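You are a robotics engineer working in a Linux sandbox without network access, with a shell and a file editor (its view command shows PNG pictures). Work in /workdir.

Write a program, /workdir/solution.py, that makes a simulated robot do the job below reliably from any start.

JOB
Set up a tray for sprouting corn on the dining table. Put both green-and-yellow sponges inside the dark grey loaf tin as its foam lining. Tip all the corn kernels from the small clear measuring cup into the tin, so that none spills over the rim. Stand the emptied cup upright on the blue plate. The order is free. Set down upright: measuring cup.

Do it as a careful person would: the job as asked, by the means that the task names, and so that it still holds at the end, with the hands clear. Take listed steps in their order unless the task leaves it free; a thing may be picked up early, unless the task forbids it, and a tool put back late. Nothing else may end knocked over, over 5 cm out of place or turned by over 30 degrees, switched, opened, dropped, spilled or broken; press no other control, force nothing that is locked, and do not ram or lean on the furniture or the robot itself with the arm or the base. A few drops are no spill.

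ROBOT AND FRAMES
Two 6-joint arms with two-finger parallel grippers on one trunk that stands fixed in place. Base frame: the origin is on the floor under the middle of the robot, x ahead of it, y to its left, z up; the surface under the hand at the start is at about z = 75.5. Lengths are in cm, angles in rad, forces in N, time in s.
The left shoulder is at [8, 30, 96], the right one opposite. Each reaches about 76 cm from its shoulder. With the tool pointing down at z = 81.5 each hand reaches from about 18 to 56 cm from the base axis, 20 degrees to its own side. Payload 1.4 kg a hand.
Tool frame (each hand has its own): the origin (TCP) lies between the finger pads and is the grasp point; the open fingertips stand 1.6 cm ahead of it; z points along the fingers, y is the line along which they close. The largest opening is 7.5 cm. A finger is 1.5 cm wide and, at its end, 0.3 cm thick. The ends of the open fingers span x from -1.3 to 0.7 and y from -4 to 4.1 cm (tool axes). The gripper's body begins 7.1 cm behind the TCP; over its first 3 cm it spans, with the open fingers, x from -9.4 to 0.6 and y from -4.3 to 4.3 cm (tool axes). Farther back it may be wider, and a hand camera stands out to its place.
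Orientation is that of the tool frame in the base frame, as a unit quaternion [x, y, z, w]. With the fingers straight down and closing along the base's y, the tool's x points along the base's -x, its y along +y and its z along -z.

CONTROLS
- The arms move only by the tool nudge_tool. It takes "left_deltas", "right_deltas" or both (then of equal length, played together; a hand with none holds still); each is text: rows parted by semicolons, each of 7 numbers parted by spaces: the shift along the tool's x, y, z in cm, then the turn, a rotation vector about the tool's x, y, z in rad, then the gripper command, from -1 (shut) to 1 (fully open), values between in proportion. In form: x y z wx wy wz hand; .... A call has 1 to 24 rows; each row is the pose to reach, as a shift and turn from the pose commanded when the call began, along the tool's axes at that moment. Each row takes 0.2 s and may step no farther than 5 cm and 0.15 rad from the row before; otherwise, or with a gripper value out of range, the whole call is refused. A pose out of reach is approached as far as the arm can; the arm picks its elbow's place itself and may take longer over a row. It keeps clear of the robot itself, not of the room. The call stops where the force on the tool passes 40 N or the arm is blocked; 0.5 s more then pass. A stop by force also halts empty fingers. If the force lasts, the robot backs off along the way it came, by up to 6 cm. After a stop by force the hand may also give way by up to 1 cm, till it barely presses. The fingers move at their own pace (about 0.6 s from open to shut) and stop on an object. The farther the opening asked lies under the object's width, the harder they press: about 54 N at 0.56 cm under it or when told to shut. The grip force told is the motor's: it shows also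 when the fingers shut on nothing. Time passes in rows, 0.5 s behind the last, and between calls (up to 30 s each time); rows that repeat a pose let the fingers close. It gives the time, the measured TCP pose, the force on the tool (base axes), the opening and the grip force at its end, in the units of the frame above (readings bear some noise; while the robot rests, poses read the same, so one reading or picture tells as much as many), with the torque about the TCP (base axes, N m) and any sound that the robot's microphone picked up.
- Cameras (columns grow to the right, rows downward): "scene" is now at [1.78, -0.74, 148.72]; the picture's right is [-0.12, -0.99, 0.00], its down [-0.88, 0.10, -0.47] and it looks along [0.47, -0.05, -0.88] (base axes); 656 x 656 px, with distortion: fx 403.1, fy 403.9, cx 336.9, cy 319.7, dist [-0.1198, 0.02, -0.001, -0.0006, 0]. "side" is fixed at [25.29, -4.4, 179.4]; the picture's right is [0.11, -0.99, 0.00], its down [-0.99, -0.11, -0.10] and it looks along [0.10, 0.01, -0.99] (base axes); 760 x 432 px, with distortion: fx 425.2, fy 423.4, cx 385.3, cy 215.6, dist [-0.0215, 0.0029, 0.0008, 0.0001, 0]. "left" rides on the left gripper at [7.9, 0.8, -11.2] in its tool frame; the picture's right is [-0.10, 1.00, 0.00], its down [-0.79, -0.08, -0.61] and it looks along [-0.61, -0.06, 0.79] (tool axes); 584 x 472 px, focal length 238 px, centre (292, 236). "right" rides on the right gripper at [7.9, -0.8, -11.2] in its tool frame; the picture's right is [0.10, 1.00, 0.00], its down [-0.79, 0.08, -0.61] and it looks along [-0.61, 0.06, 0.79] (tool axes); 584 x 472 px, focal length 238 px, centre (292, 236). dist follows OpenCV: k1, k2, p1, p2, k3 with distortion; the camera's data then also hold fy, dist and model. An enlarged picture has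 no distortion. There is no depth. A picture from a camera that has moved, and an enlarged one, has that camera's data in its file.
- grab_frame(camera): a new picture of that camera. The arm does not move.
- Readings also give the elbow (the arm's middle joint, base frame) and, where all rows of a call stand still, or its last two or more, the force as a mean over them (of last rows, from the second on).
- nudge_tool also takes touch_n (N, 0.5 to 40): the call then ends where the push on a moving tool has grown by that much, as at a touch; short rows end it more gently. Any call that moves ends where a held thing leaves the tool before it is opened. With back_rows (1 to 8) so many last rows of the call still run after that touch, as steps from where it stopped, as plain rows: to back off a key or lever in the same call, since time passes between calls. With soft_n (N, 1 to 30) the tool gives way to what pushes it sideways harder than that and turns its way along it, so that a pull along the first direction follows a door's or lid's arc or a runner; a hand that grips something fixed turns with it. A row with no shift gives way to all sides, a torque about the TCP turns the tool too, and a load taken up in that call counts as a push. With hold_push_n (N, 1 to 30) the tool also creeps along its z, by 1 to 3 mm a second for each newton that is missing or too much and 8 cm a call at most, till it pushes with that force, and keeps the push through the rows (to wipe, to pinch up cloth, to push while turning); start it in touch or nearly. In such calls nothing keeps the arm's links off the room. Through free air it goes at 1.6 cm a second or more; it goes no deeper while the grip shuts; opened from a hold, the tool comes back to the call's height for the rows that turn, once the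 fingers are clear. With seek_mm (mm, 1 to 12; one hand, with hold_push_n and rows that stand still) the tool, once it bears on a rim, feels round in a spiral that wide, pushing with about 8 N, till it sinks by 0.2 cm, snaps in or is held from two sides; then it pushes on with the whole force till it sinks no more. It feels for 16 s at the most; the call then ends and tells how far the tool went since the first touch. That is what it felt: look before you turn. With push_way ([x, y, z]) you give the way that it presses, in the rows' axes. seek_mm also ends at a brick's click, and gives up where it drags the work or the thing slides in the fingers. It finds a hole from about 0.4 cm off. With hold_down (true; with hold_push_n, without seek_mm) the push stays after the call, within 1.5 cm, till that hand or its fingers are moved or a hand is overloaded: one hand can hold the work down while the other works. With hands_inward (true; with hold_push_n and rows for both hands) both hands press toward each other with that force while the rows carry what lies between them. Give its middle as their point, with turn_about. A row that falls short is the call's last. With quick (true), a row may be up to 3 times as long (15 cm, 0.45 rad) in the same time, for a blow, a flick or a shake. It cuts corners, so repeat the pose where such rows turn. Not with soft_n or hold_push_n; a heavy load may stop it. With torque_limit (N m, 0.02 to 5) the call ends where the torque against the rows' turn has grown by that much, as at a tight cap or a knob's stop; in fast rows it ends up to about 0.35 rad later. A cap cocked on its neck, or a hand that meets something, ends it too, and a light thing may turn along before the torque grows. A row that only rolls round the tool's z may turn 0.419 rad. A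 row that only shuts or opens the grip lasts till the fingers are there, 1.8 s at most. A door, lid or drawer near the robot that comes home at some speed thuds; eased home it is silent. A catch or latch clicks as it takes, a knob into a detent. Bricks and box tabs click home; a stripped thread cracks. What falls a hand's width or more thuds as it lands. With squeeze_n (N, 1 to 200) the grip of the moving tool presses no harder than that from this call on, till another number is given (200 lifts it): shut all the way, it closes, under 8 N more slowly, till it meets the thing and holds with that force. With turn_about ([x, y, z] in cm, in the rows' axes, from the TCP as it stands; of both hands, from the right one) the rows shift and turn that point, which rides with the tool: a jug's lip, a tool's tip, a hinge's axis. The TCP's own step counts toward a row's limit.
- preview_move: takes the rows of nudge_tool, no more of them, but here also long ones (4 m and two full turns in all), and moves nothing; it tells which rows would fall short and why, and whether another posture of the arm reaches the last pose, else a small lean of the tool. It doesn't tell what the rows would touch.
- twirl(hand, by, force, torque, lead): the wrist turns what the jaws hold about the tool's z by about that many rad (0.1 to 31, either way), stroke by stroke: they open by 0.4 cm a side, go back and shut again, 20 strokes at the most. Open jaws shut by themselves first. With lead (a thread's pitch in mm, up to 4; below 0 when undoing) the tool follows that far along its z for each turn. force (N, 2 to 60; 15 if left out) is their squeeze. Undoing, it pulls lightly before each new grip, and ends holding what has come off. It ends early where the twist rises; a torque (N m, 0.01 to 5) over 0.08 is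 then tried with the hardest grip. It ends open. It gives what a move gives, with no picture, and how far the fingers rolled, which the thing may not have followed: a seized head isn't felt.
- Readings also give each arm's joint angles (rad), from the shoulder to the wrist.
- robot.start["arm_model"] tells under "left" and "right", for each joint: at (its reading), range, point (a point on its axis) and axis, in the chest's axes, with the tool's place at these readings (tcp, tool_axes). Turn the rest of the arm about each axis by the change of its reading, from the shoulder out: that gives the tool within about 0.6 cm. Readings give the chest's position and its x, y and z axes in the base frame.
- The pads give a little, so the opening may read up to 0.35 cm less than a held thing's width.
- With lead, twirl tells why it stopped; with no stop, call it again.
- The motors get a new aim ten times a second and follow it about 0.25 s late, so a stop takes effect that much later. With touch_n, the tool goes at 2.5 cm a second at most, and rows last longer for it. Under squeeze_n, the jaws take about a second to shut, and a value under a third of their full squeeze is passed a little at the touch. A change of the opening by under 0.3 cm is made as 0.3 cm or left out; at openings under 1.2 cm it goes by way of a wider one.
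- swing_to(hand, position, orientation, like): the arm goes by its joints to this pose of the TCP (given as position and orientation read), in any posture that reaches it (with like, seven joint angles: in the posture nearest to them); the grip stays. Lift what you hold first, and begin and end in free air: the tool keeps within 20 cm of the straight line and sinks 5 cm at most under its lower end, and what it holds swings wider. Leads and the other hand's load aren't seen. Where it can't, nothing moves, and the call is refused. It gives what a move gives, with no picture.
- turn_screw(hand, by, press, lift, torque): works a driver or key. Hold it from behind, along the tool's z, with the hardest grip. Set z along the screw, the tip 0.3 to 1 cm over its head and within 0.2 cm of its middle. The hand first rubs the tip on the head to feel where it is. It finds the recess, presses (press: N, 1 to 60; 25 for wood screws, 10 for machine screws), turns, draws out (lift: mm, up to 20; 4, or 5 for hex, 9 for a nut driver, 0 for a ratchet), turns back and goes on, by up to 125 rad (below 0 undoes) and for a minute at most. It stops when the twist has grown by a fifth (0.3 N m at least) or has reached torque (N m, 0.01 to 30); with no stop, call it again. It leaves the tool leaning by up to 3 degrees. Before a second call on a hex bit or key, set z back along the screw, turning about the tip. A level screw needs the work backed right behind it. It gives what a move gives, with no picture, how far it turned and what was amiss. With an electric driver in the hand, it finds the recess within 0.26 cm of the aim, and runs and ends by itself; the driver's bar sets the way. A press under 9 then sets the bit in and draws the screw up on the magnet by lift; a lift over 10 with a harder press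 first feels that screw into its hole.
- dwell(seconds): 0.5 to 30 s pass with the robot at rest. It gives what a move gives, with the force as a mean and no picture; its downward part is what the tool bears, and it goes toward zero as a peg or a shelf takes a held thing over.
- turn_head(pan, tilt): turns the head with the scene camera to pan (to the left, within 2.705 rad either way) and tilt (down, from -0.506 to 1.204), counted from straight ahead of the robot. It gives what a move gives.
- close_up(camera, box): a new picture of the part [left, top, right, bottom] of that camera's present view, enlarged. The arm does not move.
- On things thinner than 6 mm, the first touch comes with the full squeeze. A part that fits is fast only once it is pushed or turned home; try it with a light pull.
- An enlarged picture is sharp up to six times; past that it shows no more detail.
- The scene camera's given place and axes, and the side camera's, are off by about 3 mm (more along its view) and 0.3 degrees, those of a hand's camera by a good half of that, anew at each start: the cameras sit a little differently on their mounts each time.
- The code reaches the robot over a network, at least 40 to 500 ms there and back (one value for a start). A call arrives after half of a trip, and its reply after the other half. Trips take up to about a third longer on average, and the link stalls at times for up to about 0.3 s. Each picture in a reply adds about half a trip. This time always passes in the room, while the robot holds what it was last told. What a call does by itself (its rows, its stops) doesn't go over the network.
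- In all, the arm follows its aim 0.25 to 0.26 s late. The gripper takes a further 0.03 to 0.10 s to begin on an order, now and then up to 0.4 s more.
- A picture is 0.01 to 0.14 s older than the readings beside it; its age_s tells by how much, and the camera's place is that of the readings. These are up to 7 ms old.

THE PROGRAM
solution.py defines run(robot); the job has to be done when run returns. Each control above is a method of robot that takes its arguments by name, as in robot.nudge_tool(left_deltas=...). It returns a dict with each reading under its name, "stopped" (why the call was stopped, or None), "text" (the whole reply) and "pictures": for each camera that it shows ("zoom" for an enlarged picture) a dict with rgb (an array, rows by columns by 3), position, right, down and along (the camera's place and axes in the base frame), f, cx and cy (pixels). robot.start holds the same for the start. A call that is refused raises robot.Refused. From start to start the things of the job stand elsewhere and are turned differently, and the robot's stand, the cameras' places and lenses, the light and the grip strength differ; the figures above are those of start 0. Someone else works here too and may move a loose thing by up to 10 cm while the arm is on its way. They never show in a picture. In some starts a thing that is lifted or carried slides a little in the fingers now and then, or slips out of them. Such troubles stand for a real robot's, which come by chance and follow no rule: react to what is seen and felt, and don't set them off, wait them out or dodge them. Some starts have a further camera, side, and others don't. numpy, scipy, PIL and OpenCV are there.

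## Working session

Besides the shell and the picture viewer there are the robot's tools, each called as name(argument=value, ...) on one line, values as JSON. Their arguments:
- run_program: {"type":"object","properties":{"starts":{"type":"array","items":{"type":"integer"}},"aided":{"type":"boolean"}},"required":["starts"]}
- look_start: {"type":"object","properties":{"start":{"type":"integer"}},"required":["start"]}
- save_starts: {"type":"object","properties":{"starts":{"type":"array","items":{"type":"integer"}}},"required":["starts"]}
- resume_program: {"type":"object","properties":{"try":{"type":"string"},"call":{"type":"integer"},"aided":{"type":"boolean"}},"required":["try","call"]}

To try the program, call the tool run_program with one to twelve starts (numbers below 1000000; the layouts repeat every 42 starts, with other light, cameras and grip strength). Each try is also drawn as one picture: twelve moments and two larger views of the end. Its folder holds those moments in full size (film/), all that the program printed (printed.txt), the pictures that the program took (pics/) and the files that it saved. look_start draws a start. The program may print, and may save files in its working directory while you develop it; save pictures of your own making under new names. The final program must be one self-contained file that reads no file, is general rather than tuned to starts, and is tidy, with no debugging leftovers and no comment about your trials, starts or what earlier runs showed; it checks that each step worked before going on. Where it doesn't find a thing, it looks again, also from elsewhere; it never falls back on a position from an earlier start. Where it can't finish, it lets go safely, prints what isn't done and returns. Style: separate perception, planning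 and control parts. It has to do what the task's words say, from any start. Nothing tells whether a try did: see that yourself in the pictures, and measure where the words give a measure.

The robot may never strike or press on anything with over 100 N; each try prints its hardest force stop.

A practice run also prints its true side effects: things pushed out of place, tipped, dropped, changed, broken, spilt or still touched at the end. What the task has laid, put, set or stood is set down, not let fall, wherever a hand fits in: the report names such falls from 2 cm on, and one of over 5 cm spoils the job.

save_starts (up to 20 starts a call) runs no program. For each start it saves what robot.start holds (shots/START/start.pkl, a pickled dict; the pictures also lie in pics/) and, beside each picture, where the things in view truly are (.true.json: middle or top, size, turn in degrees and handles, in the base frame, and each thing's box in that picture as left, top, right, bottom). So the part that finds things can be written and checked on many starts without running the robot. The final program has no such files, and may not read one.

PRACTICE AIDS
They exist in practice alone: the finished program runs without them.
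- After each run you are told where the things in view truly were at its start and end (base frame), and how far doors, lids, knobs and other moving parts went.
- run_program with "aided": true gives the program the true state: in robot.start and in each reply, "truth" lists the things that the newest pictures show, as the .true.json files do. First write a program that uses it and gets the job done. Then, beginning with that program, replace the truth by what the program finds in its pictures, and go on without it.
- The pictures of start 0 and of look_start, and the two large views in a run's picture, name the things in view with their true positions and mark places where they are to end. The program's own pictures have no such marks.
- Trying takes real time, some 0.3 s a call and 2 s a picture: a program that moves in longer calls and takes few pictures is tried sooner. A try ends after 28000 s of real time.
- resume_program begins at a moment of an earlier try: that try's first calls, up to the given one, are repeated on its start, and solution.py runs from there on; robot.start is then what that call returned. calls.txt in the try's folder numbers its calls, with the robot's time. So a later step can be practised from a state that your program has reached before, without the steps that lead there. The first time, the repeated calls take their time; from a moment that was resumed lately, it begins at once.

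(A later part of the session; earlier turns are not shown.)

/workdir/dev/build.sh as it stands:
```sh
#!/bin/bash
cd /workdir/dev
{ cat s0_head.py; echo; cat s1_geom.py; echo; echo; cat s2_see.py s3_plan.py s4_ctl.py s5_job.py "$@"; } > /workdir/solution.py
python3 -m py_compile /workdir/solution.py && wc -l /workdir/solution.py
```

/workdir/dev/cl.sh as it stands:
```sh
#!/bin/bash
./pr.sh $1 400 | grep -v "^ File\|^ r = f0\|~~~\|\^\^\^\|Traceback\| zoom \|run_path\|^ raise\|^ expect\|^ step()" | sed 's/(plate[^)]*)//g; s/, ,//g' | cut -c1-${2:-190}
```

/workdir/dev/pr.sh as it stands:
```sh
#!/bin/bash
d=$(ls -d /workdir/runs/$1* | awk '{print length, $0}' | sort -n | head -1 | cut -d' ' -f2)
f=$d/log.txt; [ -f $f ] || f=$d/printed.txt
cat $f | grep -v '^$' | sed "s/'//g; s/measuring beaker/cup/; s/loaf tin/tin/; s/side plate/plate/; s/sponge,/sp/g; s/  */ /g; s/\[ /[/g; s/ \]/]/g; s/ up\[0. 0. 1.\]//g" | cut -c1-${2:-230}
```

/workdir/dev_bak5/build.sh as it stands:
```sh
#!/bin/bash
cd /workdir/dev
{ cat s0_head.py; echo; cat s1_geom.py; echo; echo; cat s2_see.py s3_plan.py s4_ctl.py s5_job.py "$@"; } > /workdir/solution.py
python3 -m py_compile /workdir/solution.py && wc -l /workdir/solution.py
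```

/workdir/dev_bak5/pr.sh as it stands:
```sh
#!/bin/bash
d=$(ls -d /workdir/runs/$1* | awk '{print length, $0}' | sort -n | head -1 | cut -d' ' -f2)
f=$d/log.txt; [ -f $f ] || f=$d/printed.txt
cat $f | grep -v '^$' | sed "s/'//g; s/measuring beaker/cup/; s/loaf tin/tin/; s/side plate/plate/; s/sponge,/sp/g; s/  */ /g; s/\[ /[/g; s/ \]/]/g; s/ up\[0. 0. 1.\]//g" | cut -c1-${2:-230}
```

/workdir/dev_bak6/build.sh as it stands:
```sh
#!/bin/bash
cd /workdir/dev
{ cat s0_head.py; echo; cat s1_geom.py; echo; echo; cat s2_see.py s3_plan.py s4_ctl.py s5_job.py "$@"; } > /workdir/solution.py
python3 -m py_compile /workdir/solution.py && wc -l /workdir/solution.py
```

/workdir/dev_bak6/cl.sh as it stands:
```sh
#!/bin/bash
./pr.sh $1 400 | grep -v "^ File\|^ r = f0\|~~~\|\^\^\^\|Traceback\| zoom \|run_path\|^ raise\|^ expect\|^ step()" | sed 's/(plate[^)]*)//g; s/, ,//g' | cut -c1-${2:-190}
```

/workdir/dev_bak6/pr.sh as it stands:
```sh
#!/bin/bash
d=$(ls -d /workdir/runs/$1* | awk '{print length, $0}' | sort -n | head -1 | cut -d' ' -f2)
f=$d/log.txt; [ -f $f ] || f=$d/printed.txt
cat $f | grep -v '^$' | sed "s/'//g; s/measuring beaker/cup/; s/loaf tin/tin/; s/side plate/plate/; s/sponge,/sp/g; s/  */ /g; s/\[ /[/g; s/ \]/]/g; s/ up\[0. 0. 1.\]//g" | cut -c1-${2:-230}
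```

View /tmp/a.png

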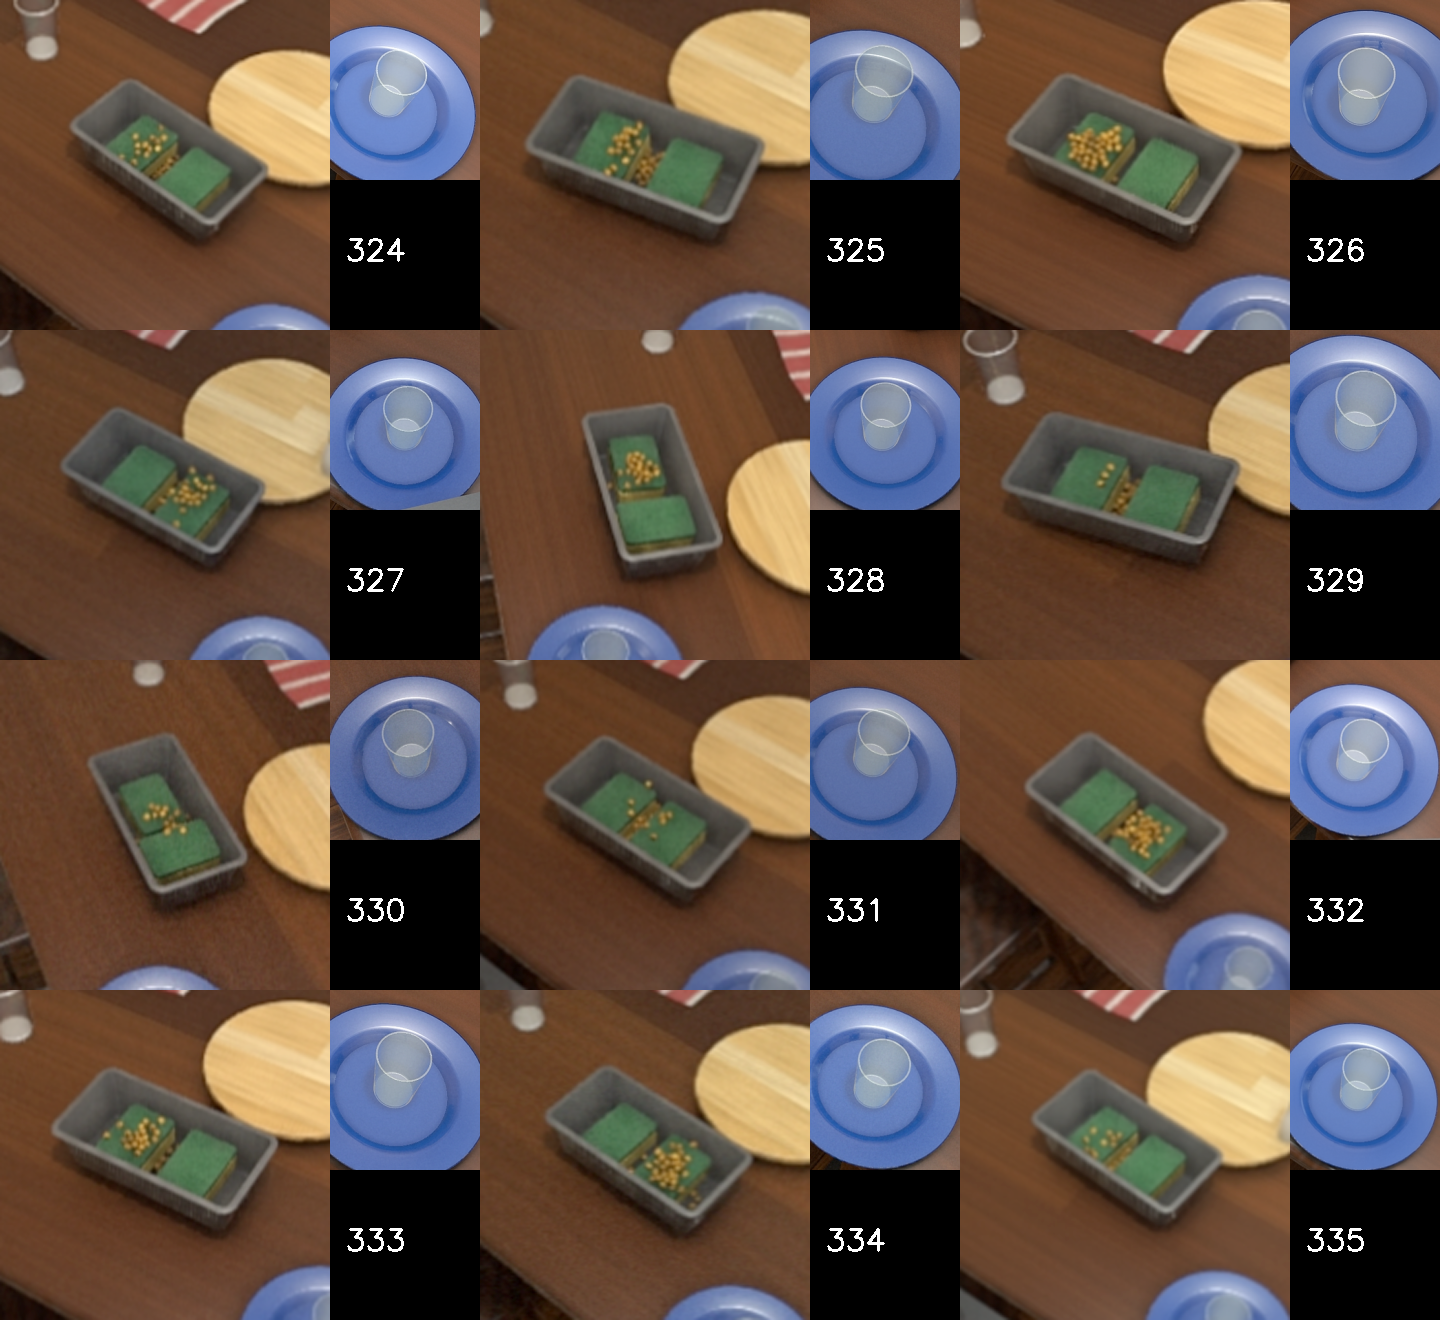

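run_program(starts=[336,337,338,339,340,341,353,354,362,364,376,381])

```text
start 336: the program ran to its end; ended at 255 s after 178 calls; force stops 0; side effects: none; picture: runs/053_start336/film.png
truly, at the start (base frame, cm): sponge middle [41.9, 4.7, 77.1]; loaf tin middle [57.3, -4.9, 79.0], turned -135.0 degrees; sponge middle [73.5, 9.7, 77.1]; measuring beaker middle [49.4, -22.0, 79.3], turned 39.0 degrees; side plate middle [29.1, -14.3, 76.6], turned 34.0 degrees; salt shaker middle [59.3, -32.0, 81.5], turned -135.0 degrees; pepper shaker middle [62.9, -35.6, 81.5], turned -135.0 degrees; serving turntable middle [68.6, -26.2, 77.7], turned to -0.0 degrees (shut 0.0, open 360.0)
truly, at the end (base frame, cm): sponge middle [47.2, -7.8, 78.0]; loaf tin middle [50.5, -4.4, 79.0], turned -134.0 degrees; sponge middle [53.5, -1.3, 78.1]; measuring beaker middle [29.4, -14.0, 79.8], turned 64.0 degrees; side plate middle [29.1, -14.3, 76.6], turned 34.0 degrees
truly, parts that move: serving turntable turns from 0 (shut) to 360 (open) degrees: -0 at the start, -0 to -0 on the way, -0 at the end

start 337: the program ran to its end; ended at 229 s after 148 calls; force stops 0; side effects: none; picture: runs/053_start337/film.png
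truly, at the start (base frame, cm): sponge middle [41.5, 2.6, 77.1]; loaf tin middle [57.3, -4.9, 79.0], turned -135.0 degrees; sponge middle [77.6, 16.6, 77.1]; measuring beaker middle [47.2, -20.9, 79.3], turned 93.0 degrees; side plate middle [27.4, -13.2, 76.6], turned 45.0 degrees; salt shaker middle [59.3, -32.0, 81.5], turned -135.0 degrees; pepper shaker middle [62.9, -35.6, 81.5], turned -135.0 degrees; serving turntable middle [68.6, -26.2, 77.7], turned to -0.0 degrees (shut 0.0, open 360.0)
truly, at the end (base frame, cm): sponge middle [54.2, -8.0, 78.1]; loaf tin middle [57.3, -5.0, 79.0], turned -135.0 degrees; sponge middle [60.5, -1.8, 78.0]; measuring beaker middle [27.2, -13.2, 79.8], turned 91.0 degrees; side plate middle [27.4, -13.2, 76.6], turned 45.0 degrees
truly, parts that move: serving turntable turns from 0 (shut) to 360 (open) degrees: -0 at the start, -0 to -0 on the way, -0 at the end

start 338: the program ran to its end; ended at 167 s after 125 calls; force stops 0; side effects: none; picture: runs/053_start338/film.png
truly, at the start (base frame, cm): sponge middle [33.6, 40.2, 77.1]; loaf tin middle [49.0, 37.0, 79.0], turned -90.0 degrees; sponge middle [46.6, 60.2, 77.1]; measuring beaker middle [53.4, 19.3, 79.3], turned -19.0 degrees; side plate middle [36.3, 10.2, 76.6], turned -16.0 degrees; salt shaker middle [69.5, 19.3, 81.5], turned -90.0 degrees; serving turntable middle [72.0, 30.0, 77.7], turned to -0.0 degrees (shut 0.0, open 360.0); pepper shaker middle [74.7, 19.3, 81.5], turned -90.0 degrees
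truly, at the end (base frame, cm): sponge middle [49.0, 41.4, 78.1]; loaf tin middle [49.0, 37.0, 79.0], turned -90.0 degrees; sponge middle [49.0, 32.8, 78.1]; measuring beaker middle [37.2, 10.1, 79.8], turned -28.0 degrees; side plate middle [36.3, 10.2, 76.6], turned -16.0 degrees
truly, parts that move: serving turntable turns from 0 (shut) to 360 (open) degrees: -0 at the start, -0 to -0 on the way, -0 at the end

start 339: the program ran to its end; ended at 269 s after 170 calls; force stops 0; side effects: sponge was let fall 3 cm into its place; picture: runs/053_start339/film.png
truly, at the start (base frame, cm): sponge middle [43.9, -4.3, 77.1]; loaf tin middle [62.9, -10.0, 79.0], turned -139.0 degrees; sponge middle [75.3, 6.6, 77.1]; measuring beaker middle [52.1, -26.0, 79.3], turned 178.0 degrees; side plate middle [33.9, -18.4, 76.6], turned -135.0 degrees; salt shaker middle [62.8, -35.5, 81.5], turned -135.0 degrees; pepper shaker middle [66.5, -39.1, 81.5], turned -135.0 degrees; serving turntable middle [72.1, -29.7, 77.7], turned to -0.0 degrees (shut 0.0, open 360.0)
truly, at the end (base frame, cm): sponge middle [59.5, -12.9, 78.0]; loaf tin middle [62.9, -10.0, 79.0], turned -139.0 degrees; sponge middle [66.0, -7.3, 78.0]; measuring beaker middle [33.8, -18.1, 79.8], turned -175.0 degrees; side plate middle [33.9, -18.4, 76.6], turned -135.0 degrees
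truly, parts that move: serving turntable turns from 0 (shut) to 360 (open) degrees: -0 at the start, -0 to -0 on the way, -0 at the end

start 340: the program ran to its end; ended at 182 s after 130 calls; force stops 0; side effects: none; picture: runs/053_start340/film.png
truly, at the start (base frame, cm): sponge middle [28.0, 29.3, 77.1]; loaf tin middle [48.1, 35.7, 79.0], turned -99.0 degrees; sponge middle [58.2, 58.8, 77.1]; measuring beaker middle [52.2, 18.1, 79.3], turned 92.0 degrees; side plate middle [32.0, 11.0, 76.6], turned -90.0 degrees; salt shaker middle [64.5, 19.3, 81.5], turned -90.0 degrees; serving turntable middle [67.0, 30.0, 77.7], turned to -0.0 degrees (shut 0.0, open 360.0); pepper shaker middle [69.7, 19.3, 81.5], turned -90.0 degrees; juice glass middle [55.0, 70.0, 80.0], turned -90.0 degrees
truly, at the end (base frame, cm): sponge middle [48.7, 40.0, 78.1]; loaf tin middle [48.1, 35.7, 79.0], turned -99.0 degrees; sponge middle [47.4, 31.1, 78.1]; measuring beaker middle [33.4, 11.6, 79.8], turned 71.0 degrees; side plate middle [32.0, 11.0, 76.6], turned -90.0 degrees
truly, parts that move: serving turntable turns from 0 (shut) to 360 (open) degrees: -0 at the start, -0 to -0 on the way, -0 at the end

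start 341: the program ran to its end; ended at 370 s after 218 calls; force stops 0; side effects: sponge was let fall 2 cm into its place; picture: runs/053_start341/film.png
truly, at the start (base frame, cm): sponge middle [58.4, -7.2, 77.1]; loaf tin middle [57.0, -24.0, 79.0], turned -180.0 degrees; sponge middle [77.5, -29.1, 77.1]; measuring beaker middle [40.4, -27.7, 79.3], turned 94.0 degrees; side plate middle [31.0, -12.0, 76.6], turned -180.0 degrees; salt shaker middle [39.3, -44.5, 81.5], turned 180.0 degrees; pepper shaker middle [39.3, -49.7, 81.5], turned 180.0 degrees; serving turntable middle [50.0, -47.0, 77.7], turned to -0.0 degrees (shut 0.0, open 360.0)
truly, at the end (base frame, cm): sponge middle [62.5, -24.4, 77.5]; loaf tin middle [57.0, -24.0, 79.0], turned 180.0 degrees; sponge middle [52.2, -24.1, 78.1]; measuring beaker middle [31.3, -11.6, 79.8], turned 147.0 degrees; side plate middle [31.0, -12.0, 76.6], turned 180.0 degrees
truly, parts that move: serving turntable turns from 0 (shut) to 360 (open) degrees: -0 at the start, -0 to -0 on the way, -0 at the end
Setback: a sponge is not where it was.

start 353: the program ran to its end; ended at 283 s after 184 calls; force stops 0; side effects: none; picture: runs/053_start353/film.png
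truly, at the start (base frame, cm): sponge middle [47.4, 3.0, 77.1]; loaf tin middle [60.9, -4.7, 79.0], turned 52.0 degrees; sponge middle [73.7, 13.3, 77.1]; measuring beaker middle [50.9, -25.2, 79.3], turned -86.0 degrees; side plate middle [29.9, -11.5, 76.6], turned -141.0 degrees; salt shaker middle [59.3, -32.0, 81.5], turned -135.0 degrees; pepper shaker middle [62.9, -35.6, 81.5], turned -135.0 degrees; serving turntable middle [68.6, -26.2, 77.7], turned to -0.0 degrees (shut 0.0, open 360.0)
truly, at the end (base frame, cm): sponge middle [64.0, -0.8, 78.0]; loaf tin middle [60.9, -4.7, 79.0], turned 51.0 degrees; sponge middle [58.1, -8.3, 78.1]; measuring beaker middle [29.8, -11.2, 79.8], turned -47.0 degrees; side plate middle [29.9, -11.5, 76.6], turned -141.0 degrees
truly, parts that move: serving turntable turns from 0 (shut) to 360 (open) degrees: -0 at the start, -0 to -0 on the way, -0 at the end

start 354: the program ran to its end; ended at 251 s after 183 calls; force stops 0; side effects: none; picture: runs/053_start354/film.png
truly, at the start (base frame, cm): sponge middle [45.5, 5.7, 77.1]; loaf tin middle [66.7, -3.3, 79.0], turned -134.0 degrees; sponge middle [79.8, 16.8, 77.1]; measuring beaker middle [50.8, -23.0, 79.3], turned 12.0 degrees; side plate middle [29.1, -13.6, 76.6], turned 39.0 degrees; salt shaker middle [59.3, -32.0, 81.5], turned -135.0 degrees; pepper shaker middle [62.9, -35.6, 81.5], turned -135.0 degrees; serving turntable middle [68.6, -26.2, 77.7], turned to -0.0 degrees (shut 0.0, open 360.0)
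truly, at the end (base frame, cm): sponge middle [69.8, 0.0, 78.0]; loaf tin middle [66.5, -3.4, 79.0], turned -134.0 degrees; sponge middle [62.7, -7.3, 78.1]; measuring beaker middle [28.9, -13.1, 79.8], turned 29.0 degrees; side plate middle [29.1, -13.6, 76.6], turned 39.0 degrees
truly, parts that move: serving turntable turns from 0 (shut) to 360 (open) degrees: -0 at the start, -0 to -0 on the way, -0 at the end

start 362: the program ran to its end; ended at 261 s after 146 calls; force stops 0; side effects: none; picture: runs/053_start362/film.png
truly, at the start (base frame, cm): sponge middle [40.0, 9.7, 77.1]; loaf tin middle [63.0, 2.1, 79.0], turned -141.0 degrees; sponge middle [74.2, 18.9, 77.1]; measuring beaker middle [46.6, -20.7, 79.3], turned 7.0 degrees; side plate middle [26.6, -9.5, 76.6], turned 136.0 degrees; salt shaker middle [55.7, -28.5, 81.5], turned -135.0 degrees; pepper shaker middle [59.4, -32.1, 81.5], turned -135.0 degrees; serving turntable middle [65.1, -22.6, 77.7], turned to -0.0 degrees (shut 0.0, open 360.0)
truly, at the end (base frame, cm): sponge middle [59.5, -0.8, 78.1]; loaf tin middle [63.0, 2.0, 79.0], turned -141.0 degrees; sponge middle [66.6, 5.0, 78.1]; measuring beaker middle [26.2, -8.9, 79.8], turned 55.0 degrees; side plate middle [26.6, -9.5, 76.6], turned 136.0 degrees
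truly, parts that move: serving turntable turns from 0 (shut) to 360 (open) degrees: -0 at the start, -0 to -0 on the way, -0 at the end

start 364: the program ran to its end; ended at 239 s after 164 calls; force stops 2, the hardest at 40 N; side effects: none; picture: runs/053_start364/film.png
truly, at the start (base frame, cm): sponge middle [42.5, 5.2, 77.1]; loaf tin middle [57.3, -4.9, 79.0], turned -135.0 degrees; sponge middle [73.8, 5.5, 77.1]; measuring beaker middle [45.7, -20.0, 79.3], turned 75.0 degrees; side plate middle [30.4, -14.8, 76.6], turned -135.0 degrees; salt shaker middle [59.3, -32.0, 81.5], turned -135.0 degrees; pepper shaker middle [62.9, -35.6, 81.5], turned -135.0 degrees; serving turntable middle [68.6, -26.2, 77.7], turned to -0.0 degrees (shut 0.0, open 360.0)
truly, at the end (base frame, cm): sponge middle [54.3, -7.9, 78.1]; loaf tin middle [57.3, -4.9, 79.0], turned -135.0 degrees; sponge middle [61.1, -1.2, 78.1]; measuring beaker middle [29.8, -14.3, 79.8], turned 82.0 degrees; side plate middle [30.4, -14.8, 76.6], turned -135.0 degrees
truly, parts that move: serving turntable turns from 0 (shut) to 360 (open) degrees: -0 at the start, -0 to -0 on the way, -0 at the end
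Setback: the left arm was stopped: stopped in row 3 (left hand): the force on the tool passed its limit at 40 N (the readings are from after the stop); the commanded pose is now the measured one.

start 376: the program ran to its end; ended at 322 s after 186 calls; force stops 0; side effects: none; picture: runs/053_start376/film.png
truly, at the start (base frame, cm): sponge middle [45.1, -1.8, 77.1]; loaf tin middle [60.8, -8.5, 79.0], turned -135.0 degrees; sponge middle [77.6, 3.6, 77.1]; measuring beaker middle [48.2, -21.1, 79.3], turned -19.0 degrees; side plate middle [31.8, -16.4, 76.6], turned 41.0 degrees; salt shaker middle [62.8, -35.5, 81.5], turned -135.0 degrees; pepper shaker middle [66.5, -39.1, 81.5], turned -135.0 degrees; serving turntable middle [72.1, -29.7, 77.7], turned to -0.0 degrees (shut 0.0, open 360.0)
truly, at the end (base frame, cm): sponge middle [57.9, -11.6, 78.0]; loaf tin middle [61.1, -8.6, 79.0], turned -136.0 degrees; sponge middle [63.8, -5.8, 78.3]; measuring beaker middle [31.2, -16.9, 79.8], turned -24.0 degrees; side plate middle [31.8, -16.4, 76.6], turned 41.0 degrees
truly, parts that move: serving turntable turns from 0 (shut) to 360 (open) degrees: -0 at the start, -0 to -0 on the way, -0 at the end

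start 381: the program ran to its end; ended at 279 s after 170 calls; force stops 0; side effects: sponge was let fall 2 cm into its place; picture: runs/053_start381/film.png
truly, at the start (base frame, cm): sponge middle [43.9, -4.3, 77.1]; loaf tin middle [62.9, -10.0, 79.0], turned -139.0 degrees; sponge middle [75.3, 6.6, 77.1]; measuring beaker middle [52.1, -26.0, 79.3], turned 178.0 degrees; side plate middle [33.9, -18.4, 76.6], turned -135.0 degrees; salt shaker middle [62.8, -35.5, 81.5], turned -135.0 degrees; pepper shaker middle [66.5, -39.1, 81.5], turned -135.0 degrees; serving turntable middle [72.1, -29.7, 77.7], turned to -0.0 degrees (shut 0.0, open 360.0)
truly, at the end (base frame, cm): sponge middle [60.1, -12.5, 78.1]; loaf tin middle [62.9, -10.0, 79.0], turned -139.0 degrees; sponge middle [66.3, -7.1, 78.0]; measuring beaker middle [34.1, -17.8, 79.8], turned -175.0 degrees; side plate middle [33.9, -18.4, 76.6], turned -135.0 degrees
truly, parts that move: serving turntable turns from 0 (shut) to 360 (open) degrees: -0 at the start, -0 to -0 on the way, -0 at the end
```

```bash
cd /workdir/dev; python3 endm.py 053; cp /workdir/solution.py /workdir/dev_bak6/solution_48of48.py; cp s*.py /workdir/dev_bak6/
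```

```text
(no output)
```

View /tmp/a.png

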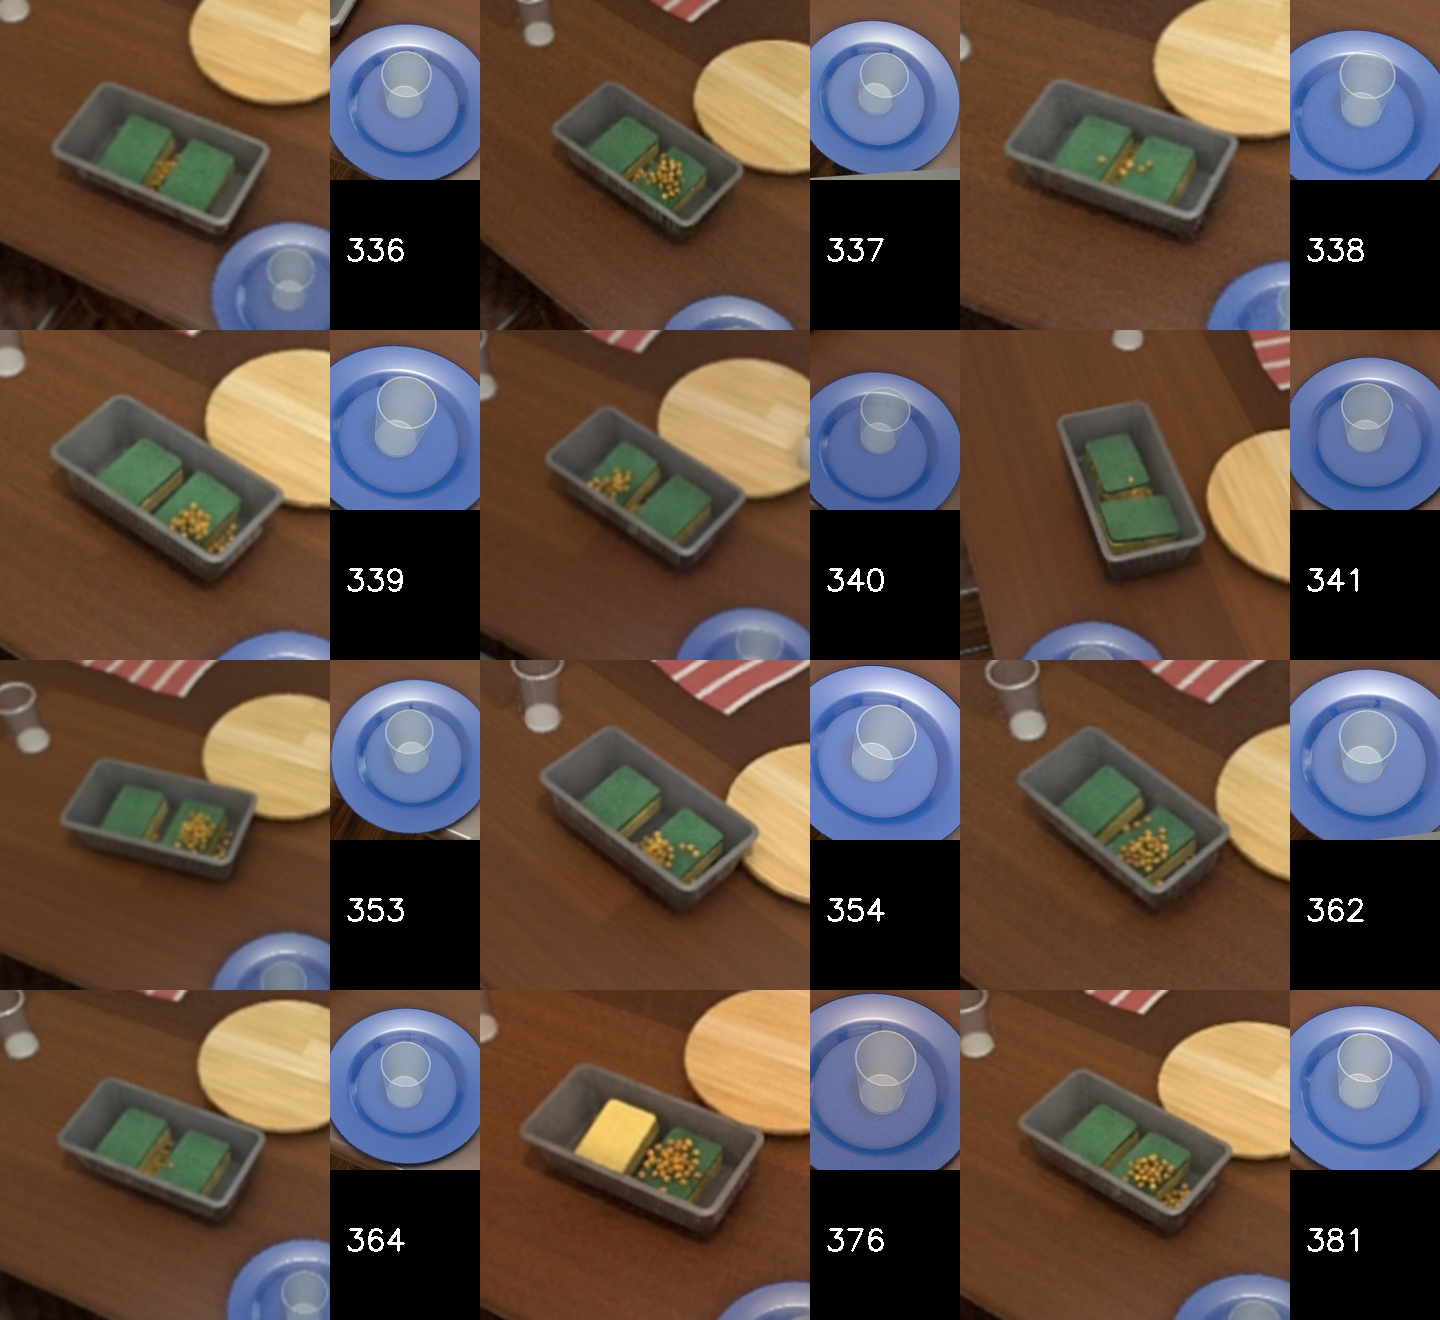

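```bash
cd /workdir/dev; ./build.sh d_aid.py
```

```text
2044 /workdir/solution.py
```

run_program(starts=[364,322,301,339], aided=true)

```text
start 364: the program ran to its end; ended at 254 s after 180 calls; force stops 1, the hardest at 40 N; side effects: none; picture: runs/054_start364/film.png
truly, at the start (base frame, cm): sponge middle [42.5, 5.2, 77.1]; loaf tin middle [57.3, -4.9, 79.0], turned -135.0 degrees; sponge middle [73.8, 5.5, 77.1]; measuring beaker middle [45.7, -20.0, 79.3], turned 75.0 degrees; side plate middle [30.4, -14.8, 76.6], turned -135.0 degrees; salt shaker middle [59.3, -32.0, 81.5], turned -135.0 degrees; pepper shaker middle [62.9, -35.6, 81.5], turned -135.0 degrees; serving turntable middle [68.6, -26.2, 77.7], turned to -0.0 degrees (shut 0.0, open 360.0)
truly, at the end (base frame, cm): sponge middle [54.1, -8.2, 78.1]; loaf tin middle [57.3, -5.0, 79.0], turned -135.0 degrees; sponge middle [60.9, -1.3, 78.1]; measuring beaker middle [29.8, -14.8, 79.8], turned 76.0 degrees; side plate middle [30.4, -14.8, 76.6], turned -135.0 degrees
truly, parts that move: serving turntable turns from 0 (shut) to 360 (open) degrees: -0 at the start, -0 to -0 on the way, -0 at the end
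take lay release slide !! a sponge is not where it was. let_go slide take lay release take_cup pour stand_cup

start 322: the program ran to its end; ended at 346 s after 211 calls; force stops 3, the hardest at 40 N; side effects: none; picture: runs/054_start322/film.png
truly, at the start (base frame, cm): sponge middle [42.5, 5.2, 77.1]; loaf tin middle [57.3, -4.9, 79.0], turned -135.0 degrees; sponge middle [73.8, 5.5, 77.1]; measuring beaker middle [45.7, -20.0, 79.3], turned 75.0 degrees; side plate middle [30.4, -14.8, 76.6], turned -135.0 degrees; salt shaker middle [59.3, -32.0, 81.5], turned -135.0 degrees; pepper shaker middle [62.9, -35.6, 81.5], turned -135.0 degrees; serving turntable middle [68.6, -26.2, 77.7], turned to -0.0 degrees (shut 0.0, open 360.0)
truly, at the end (base frame, cm): sponge middle [54.3, -8.0, 78.1]; loaf tin middle [57.3, -5.0, 79.0], turned -135.0 degrees; sponge middle [60.9, -1.4, 78.0]; measuring beaker middle [29.8, -14.9, 79.8], turned 77.0 degrees; side plate middle [30.4, -14.8, 76.6], turned -135.0 degrees
truly, parts that move: serving turntable turns from 0 (shut) to 360 (open) degrees: -0 at the start, -0 to -0 on the way, -0 at the end
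take lay release slide !! a sponge is not where it was. let_go slide !! the left arm was stopped: stopped in row 11 (left hand): the force on the tool passed its limit at 40 N (the readings are from after the stop); the commanded pose is now the measured one. let_go slide take !! the fingers did not get round a sponge. let_go slide take lay release take_cup pour stand_cup

start 301: the program ran to its end; ended at 200 s after 144 calls; force stops 0; side effects: none; picture: runs/054_start301/film.png
truly, at the start (base frame, cm): sponge middle [28.4, 29.1, 77.1]; loaf tin middle [44.0, 37.0, 79.0], turned -90.0 degrees; sponge middle [53.0, 58.4, 77.1]; measuring beaker middle [53.6, 17.8, 79.3], turned -24.0 degrees; side plate middle [32.0, 11.0, 76.6], turned -90.0 degrees; salt shaker middle [64.5, 19.3, 81.5], turned -90.0 degrees; serving turntable middle [67.0, 30.0, 77.7], turned to -0.0 degrees (shut 0.0, open 360.0); pepper shaker middle [69.7, 19.3, 81.5], turned -90.0 degrees; juice glass middle [55.0, 70.0, 80.0], turned -90.0 degrees
truly, at the end (base frame, cm): sponge middle [44.0, 41.6, 78.1]; loaf tin middle [44.0, 37.0, 79.0], turned -90.0 degrees; sponge middle [44.0, 33.0, 78.1]; measuring beaker middle [32.4, 10.2, 79.8], turned -150.0 degrees; side plate middle [32.0, 11.0, 76.6], turned -90.0 degrees
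truly, parts that move: serving turntable turns from 0 (shut) to 360 (open) degrees: -0 at the start, -0 to -0 on the way, -0 at the end
take lay release slide take lay release take_cup pour stand_cup

start 339: the program ran to its end; ended at 270 s after 167 calls; force stops 0; side effects: sponge was let fall 3 cm into its place; picture: runs/054_start339/film.png
truly, at the start (base frame, cm): sponge middle [43.9, -4.3, 77.1]; loaf tin middle [62.9, -10.0, 79.0], turned -139.0 degrees; sponge middle [75.3, 6.6, 77.1]; measuring beaker middle [52.1, -26.0, 79.3], turned 178.0 degrees; side plate middle [33.9, -18.4, 76.6], turned -135.0 degrees; salt shaker middle [62.8, -35.5, 81.5], turned -135.0 degrees; pepper shaker middle [66.5, -39.1, 81.5], turned -135.0 degrees; serving turntable middle [72.1, -29.7, 77.7], turned to -0.0 degrees (shut 0.0, open 360.0)
truly, at the end (base frame, cm): sponge middle [59.4, -13.0, 78.0]; loaf tin middle [62.9, -10.0, 79.0], turned -139.0 degrees; sponge middle [65.9, -7.4, 78.0]; measuring beaker middle [33.6, -18.2, 79.8], turned -176.0 degrees; side plate middle [33.9, -18.4, 76.6], turned -135.0 degrees
truly, parts that move: serving turntable turns from 0 (shut) to 360 (open) degrees: -0 at the start, -0 to -0 on the way, -0 at the end
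take lay release slide slide take lay release take_cup pour stand_cup
```

```bash
cd /workdir/dev; cp /workdir/dev_bak6/solution_48of48.py /workdir/solution.py; ./cl.sh 054_*322 215 | sed 's/(tin[^)]*)//; s/(cup[^)]*)//; s/ gf[0-9.]*//' | awk '/== slide/{p=1} p' | head -75
```

```text
== slide_sponge ([72.95 5.12 77.1] yaw148, Slide above=True from [72.38 4.83 79.72] to [64.98 12.7 79.72] end [66.1 12.4 77.1] yaw148)
 t70.3 left n1 at[27.33 44.36 133.19] off[-0.13 -0.31 0.1] [0.3 -0.2 -0.4] F[0.2 -0.3 -2.7] w0.0 room0.52
 t75.8 left n32 at[67.92 6.07 104.31] off[-0.68 0.04 -0.88] [0.7 1.3 -0.1] F[-13.9 3.5 -5.6] w0.0 room0.36
 t78.1 left n8 at[72.44 4.77 86.39] off[0.06 -0.06 0.67] [-0.3 -0.9 -0.2] F[-11.8 3.9 0.5] w0.0 room0.15
 shot 26 left sponge [(sp [54.3, -8.0, 78.1], 79.7, 135), , (sp [73.9, 5.5, 77.1], 78.7, 149), , ]
 -> sponge (0.5s) None
 seen = in_place(self.eyes.sponge(arm, sp last) or last, "a sponge")
Setback: a sponge is not where it was.
== let_go ()
 TEXT left joints allow a turn about the tools z of: [0.175, -0.524] / stops so far: 1, the hardest at 40 N / stopped in row 4 (left hand): the force on the tool passed its limit at 40 N (the readings are from after
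 t80.2 left n12 at[71.62 4.91 85.56] off[0. 0. 0.] [0. 0. 0.] F[7.3 -2.6 -0.5] w0.0 room0.16
 t85.8 left n32 at[37.61 31.31 133.99] off[-1.07 0.18 0.78] [-0.5 -2.3 -0.2] F[1.9 1.3 5.7] w0.0 room0.56
 t88.0 left n8 at[26.79 44.78 133.08] off[-0.67 0.11 -0.01] [-0.6 -1.8 -0.3] F[1.9 -1.1 1.6] w0.0 room0.52
 shot 27 scene survey [(sp [54.3, -8.0, 78.1], 79.7, 135), , (sp [73.9, 5.5, 77.1], 78.7, 149), , ]
 -> survey (0.8s) tin [56.75 -5.11 75.5] yaw45 | plate [30.02 -14.71 75.5] yaw0 | cup [45.21 -19.95 75.5] yaw-0 corn True | sp [73.05 5.07 77.1] yaw148 | sp [54.03 -8.15 77.7] yaw135 up[-0. -0.04 1.]
== slide_sponge ([73.05 5.07 77.1] yaw148, Slide above=True from [71.8 5.21 79.72] to [66.67 14.71 79.72] end [68.3 13.87 77.1] yaw148)
 t97.8 left n30 at[68.46 5.97 103.14] off[-0.26 -0.21 -0.03] [0.2 0. -0.1] F[-15.7 4.4 -4.8] w0.0 room0.47
 t99.7 left n6 at[71.57 5.11 86.29] off[-0.23 -0.1 0.57] [0. -0.4 -0.2] F[-5.9 1.8 0.5] w0.0 room0.29
 shot 31 left sponge [(sp [54.3, -8.0, 78.1], 79.7, 135), , (sp [73.9, 5.5, 77.1], 78.7, 149), , ]
 -> sponge (0.5s) seen [74.28 4.37 80.93] yaw147 up[-0.1 0.06 0.99] upright [73.72 4.71 80.65] shift [0.67 -0.37 3.55] moved False
 t102.5 left n7 at[72.57 4.85 83.94] off[-0.14 -0.12 -0.25] [0.2 0.3 -0.1] F[6.1 -1.7 0.1] w0.0 room0.45
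 t103.8 left n3 at[72.41 4.99 83.7] off[-0.21 0. -1.31] [0.4 1.2 -0.1] F[9. -3.3 -2.] w0.0 room0.50
 shot 32 left sponge [(sp [54.3, -8.0, 78.1], 79.7, 135), , (sp [73.9, 5.5, 77.1], 78.7, 149), , ]
 -> sponge (0.5s) seen [75.62 5.93 80.93] yaw144 up[0.03 0.02 1.] upright [75.7 5.98 81.04] shift [2.66 0.91 3.94] moved False
 TEXT left joints allow a turn about the tools z of: [0.349, -0.524] / stops so far: 2, the hardest at 40 N / stopped in row 11 (left hand): the force on the tool passed its limit at 40 N (the readings are from afte
 t108.1 left n11 at[75.13 5.57 85.37] off[0. 0. 0.] [0. 0. 0.] F[-8.1 2.2 -2.1] w0.0 room0.17
 poses, afresh = self._play(rows_along(self.chain, Pose.chain([self.aim, poses]), *pace) if afresh else poses)
 try: return _play0(self, poses, **o)
Setback: the left arm was stopped: stopped in row 11 (left hand): the force on the tool passed its limit at 40 N (the readings are from after the stop); the commanded pose is now the measured one.
== let_go ()
 TEXT left joints allow a turn about the tools z of: [0.349, -0.524] / stops so far: 3, the hardest at 40 N / stopped in row 4 (left hand): the force on the tool passed its limit at 40 N (the readings are from after
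 t109.6 left n11 at[74.42 5.7 85.43] off[0. 0. 0.] [0. 0. 0.] F[8.1 -1.6 -1.3] w0.0 room0.17
 t115.1 left n33 at[39.1 28.94 134.74] off[-0.73 -0.17 1.09] [-0.5 -1.7 -0.5] F[0.1 1. 2.7] w0.0 room0.60
 t117.6 left n9 at[27.06 44.74 133.71] off[-0.4 0.07 0.62] [-0.4 -1.5 -0.7] F[0. -0.1 0.1] w0.0 room0.52
 shot 33 scene survey [(sp [54.3, -8.0, 78.1], 79.7, 135), , (sp [74.1, 5.4, 77.1], 78.7, 148), , ]
 -> survey (0.9s) tin [56.71 -5.11 75.5] yaw45 | plate [30.02 -14.71 75.5] yaw0 | cup [45.21 -19.95 75.5] yaw-0 corn True | sp [73.24 5.05 77.1] yaw148 | sp [54.04 -8.16 77.7] yaw135 up[0. -0.04 1.]
== slide_sponge ([73.24 5.05 77.1] yaw148, Slide above=True from [72.06 5.8 79.5] to [67.05 15.37 79.5] end [68.6 13.91 77.1] yaw148)
 t133.5 left n33 at[63.22 7.53 115.41] off[-0.25 0.06 -0.25] [0.1 0.4 0.2] F[-11.3 1.5 -5.4] w0.0 room0.49
 t136.2 left n9 at[72.05 5.68 86.2] off[-0.01 -0.12 0.7] [0. -0.5 0.1] F[2.9 -1. 0.] w0.0 room0.33
 shot 37 left sponge [(sp [54.3, -8.0, 78.1], 79.7, 135), , (sp [74.1, 5.4, 77.1], 78.7, 148), , ]
 -> sponge (0.4s) seen [73.79 5.27 80.81] yaw146 up[-0.1 0.07 0.99] upright [73.24 5.64 80.65] shift [-0. 0.59 3.55] moved False
 t139.0 left n7 at[72.13 6.39 84.43] off[0.04 -0.15 0.59] [0.4 -0.4 0.2] F[2.9 0.2 0.6] w0.0 room0.45
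 shot 38 left sponge [(sp [54.3, -8.0, 78.1], 79.7, 135), , (sp [74.1, 5.4, 77.1], 78.7, 148), , ]
 -> sponge (0.1s) seen [73.03 5.63 80.63] yaw146 up[-0.11 0.06 0.99] upright [72.61 5.87 80.51] shift [-0.63 0.82 3.41] moved False
 t141.2 left n5 at[71.85 6.66 82.8] off[0.44 -0.15 1.78] [-0.1 -2.1 0.] F[9. -2.3 0.3] w0.0 room0.46
 shot 39 left sponge [(sp [54.3, -8.0, 78.1], 79.7, 135), , (sp [74.2, 5.5, 77.1], 78.8, -32), , ]
 -> sponge (0.1s) seen [72.58 5.76 80.47] yaw146 up[-0.11 0.06 0.99] upright [72.33 5.9 80.36] shift [-0.92 0.85 3.26] moved False
 t143.1 left n4 at[71.66 6.62 82.45] off[0.93 -0.22 2.77] [-1.2 -4.5 -0.2] F[8. -1.1 0.3] w0.0 room0.47
 shot 40 left sponge [(sp [54.3, -8.0, 78.1], 79.7, 135), , (sp [74.2, 5.5, 77.1], 78.8, -32), , ]
 -> sponge (0.1s) seen [72.5 5.73 80.43] yaw146 up[-0.11 0.06 0.99] upright [72.26 5.86 80.3] shift [-0.98 0.81 3.2] moved False
 t147.0 left n14 at[66.6 15.42 82.24] off[0.56 -1.15 2.09] [-1.3 -3.8 -1.7] F[8.2 -2.1 -1.7] w0.0 room0.57
 t148.9 left n6 at[66.68 15.46 87.8] off[0.08 0.04 -0.94] [0.1 0.8 0.2] F[-2.7 0.3 -1.3] w0.0 room0.55
 t154.4 left n31 at[36.54 34.53 133.17] off[0.19 -0.26 0.22] [-0.2 -0.3 -0.5] F[1.9 -1. 5.3] w0.0 room0.62
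 t156.5 left n7 at[27.69 44.57 133.31] off[0.23 -0.1 0.22] [-0. -0.4 -0.8] F[2.5 -0.5 -1.3] w0.0 room0.52
 shot 41 scene survey [(sp [54.3, -8.0, 78.1], 79.7, 135), , (sp [69.5, 13.2, 77.1], 78.7, -29), , ]
 -> survey (0.6s) tin [56.86 -5.06 75.5] yaw44 | plate [30.02 -14.71 75.5] yaw0 | cup [45.21 -19.95 75.5] yaw-0 corn True | sp [68.7 12.76 77.1] yaw150 | sp [54.04 -8.16 77.7] yaw135 up[0. -0.05 1.]
== take_sponge ([68.7 12.76 77.1] yaw150, [68.7 12.76 78.19] yaw150 up[0.66 -0.38 -0.64])
 t160.2 left n1 at[27.53 44.65 133.17] off[0.07 -0.02 0.08] [-0.2 -0.1 -0.2] F[-0.6 0.5 -0.8] w7.5 room0.52
 t165.5 left n23 at[68.56 12.57 85.03] off[-0.14 -0.19 0.34] [-0. 0.1 -0.] F[-14.5 2.6 0.9] w7.5 room0.62
 shot 45 left sponge [(sp [54.3, -8.0, 78.1], 79.7, 135), , (sp [69.5, 13.2, 77.1], 78.7, -29), , ]
 -> sponge (0.1s) seen [69.76 12.96 79.88] yaw149 up[-0.11 0.06 0.99] upright [69.18 13.25 79.81] shift [0.48 0.49 2.71] moved False
 t168.0 left n7 at[69.27 13.49 82.61] off[-0.05 0.04 -0.75] [0.2 0.8 0.4] F[-1.6 -0.4 0.2] w7.5 room1.02
 shot 46 left sponge [(sp [54.3, -8.0, 78.1], 79.7, 135), , (sp [69.9, 13.7, 77.8], 80.2, 143), , ]
 -> sponge (0.4s) seen [69.9 13.83 80.38] yaw146 up[0.14 0.2 0.97] upright [70.2 14.26 80.6] shift [1.5 1.49 3.5] moved False
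 self.straddle(arm, sp grip)
Setback: the fingers did not get round a sponge.
== let_go ()
 t170.2 left n4 at[69.02 13.43 87.68] off[-0.25 -0.06 -1.43] [0.2 0.9 -0.2] F[3.6 -1.6 -2.4] w7.5 room0.82
 t175.5 left n23 at[27.63 44.44 133.38] off[0.17 -0.23 0.29] [0.5 -0.1 -0.5] F[1.1 0.2 -0.5] w7.5 room0.52
 shot 47 scene survey [(sp [54.3, -8.0, 78.1], 79.7, 135), , (sp [69.6, 13.6, 77.1], 78.7, 139), , ]
 -> survey (0.6s) tin [56.87 -5.06 75.5] yaw44 | plate [30.01 -14.71 75.5] yaw0 | cup [45.21 -19.95 75.5] yaw-0 corn True | sp [68.84 13.06 77.1] yaw138 | sp [54.04 -8.17 77.7] yaw135 up[0. -0.04 1.]
== slide_sponge ([68.84 13.06 77.1] yaw138, Slide above=True from [68.95 13.1 80.04] to [61.31 14.67 80.04] end [61.99 14.48 77.1] yaw138)
 t183.3 left n1 at[27.55 44.58 133.37] off[0.09 -0.09 0.28] [0.6 -0.2 -0.2] F[0.3 0.4 -0.3] w0.0 room0.52
 t188.8 left n31 at[64.48 13.59 107.98] off[-0.12 -0.25 -0.12] [0. -0. -0.3] F[-14.2 3.1 -7.5] w0.0 room0.38
 t190.9 left n7 at[68.72 12.94 86.39] off[-0.23 -0.16 0.35] [0. -0.6 -0.1] F[-11.7 1. -1.3] w0.0 room0.33
```

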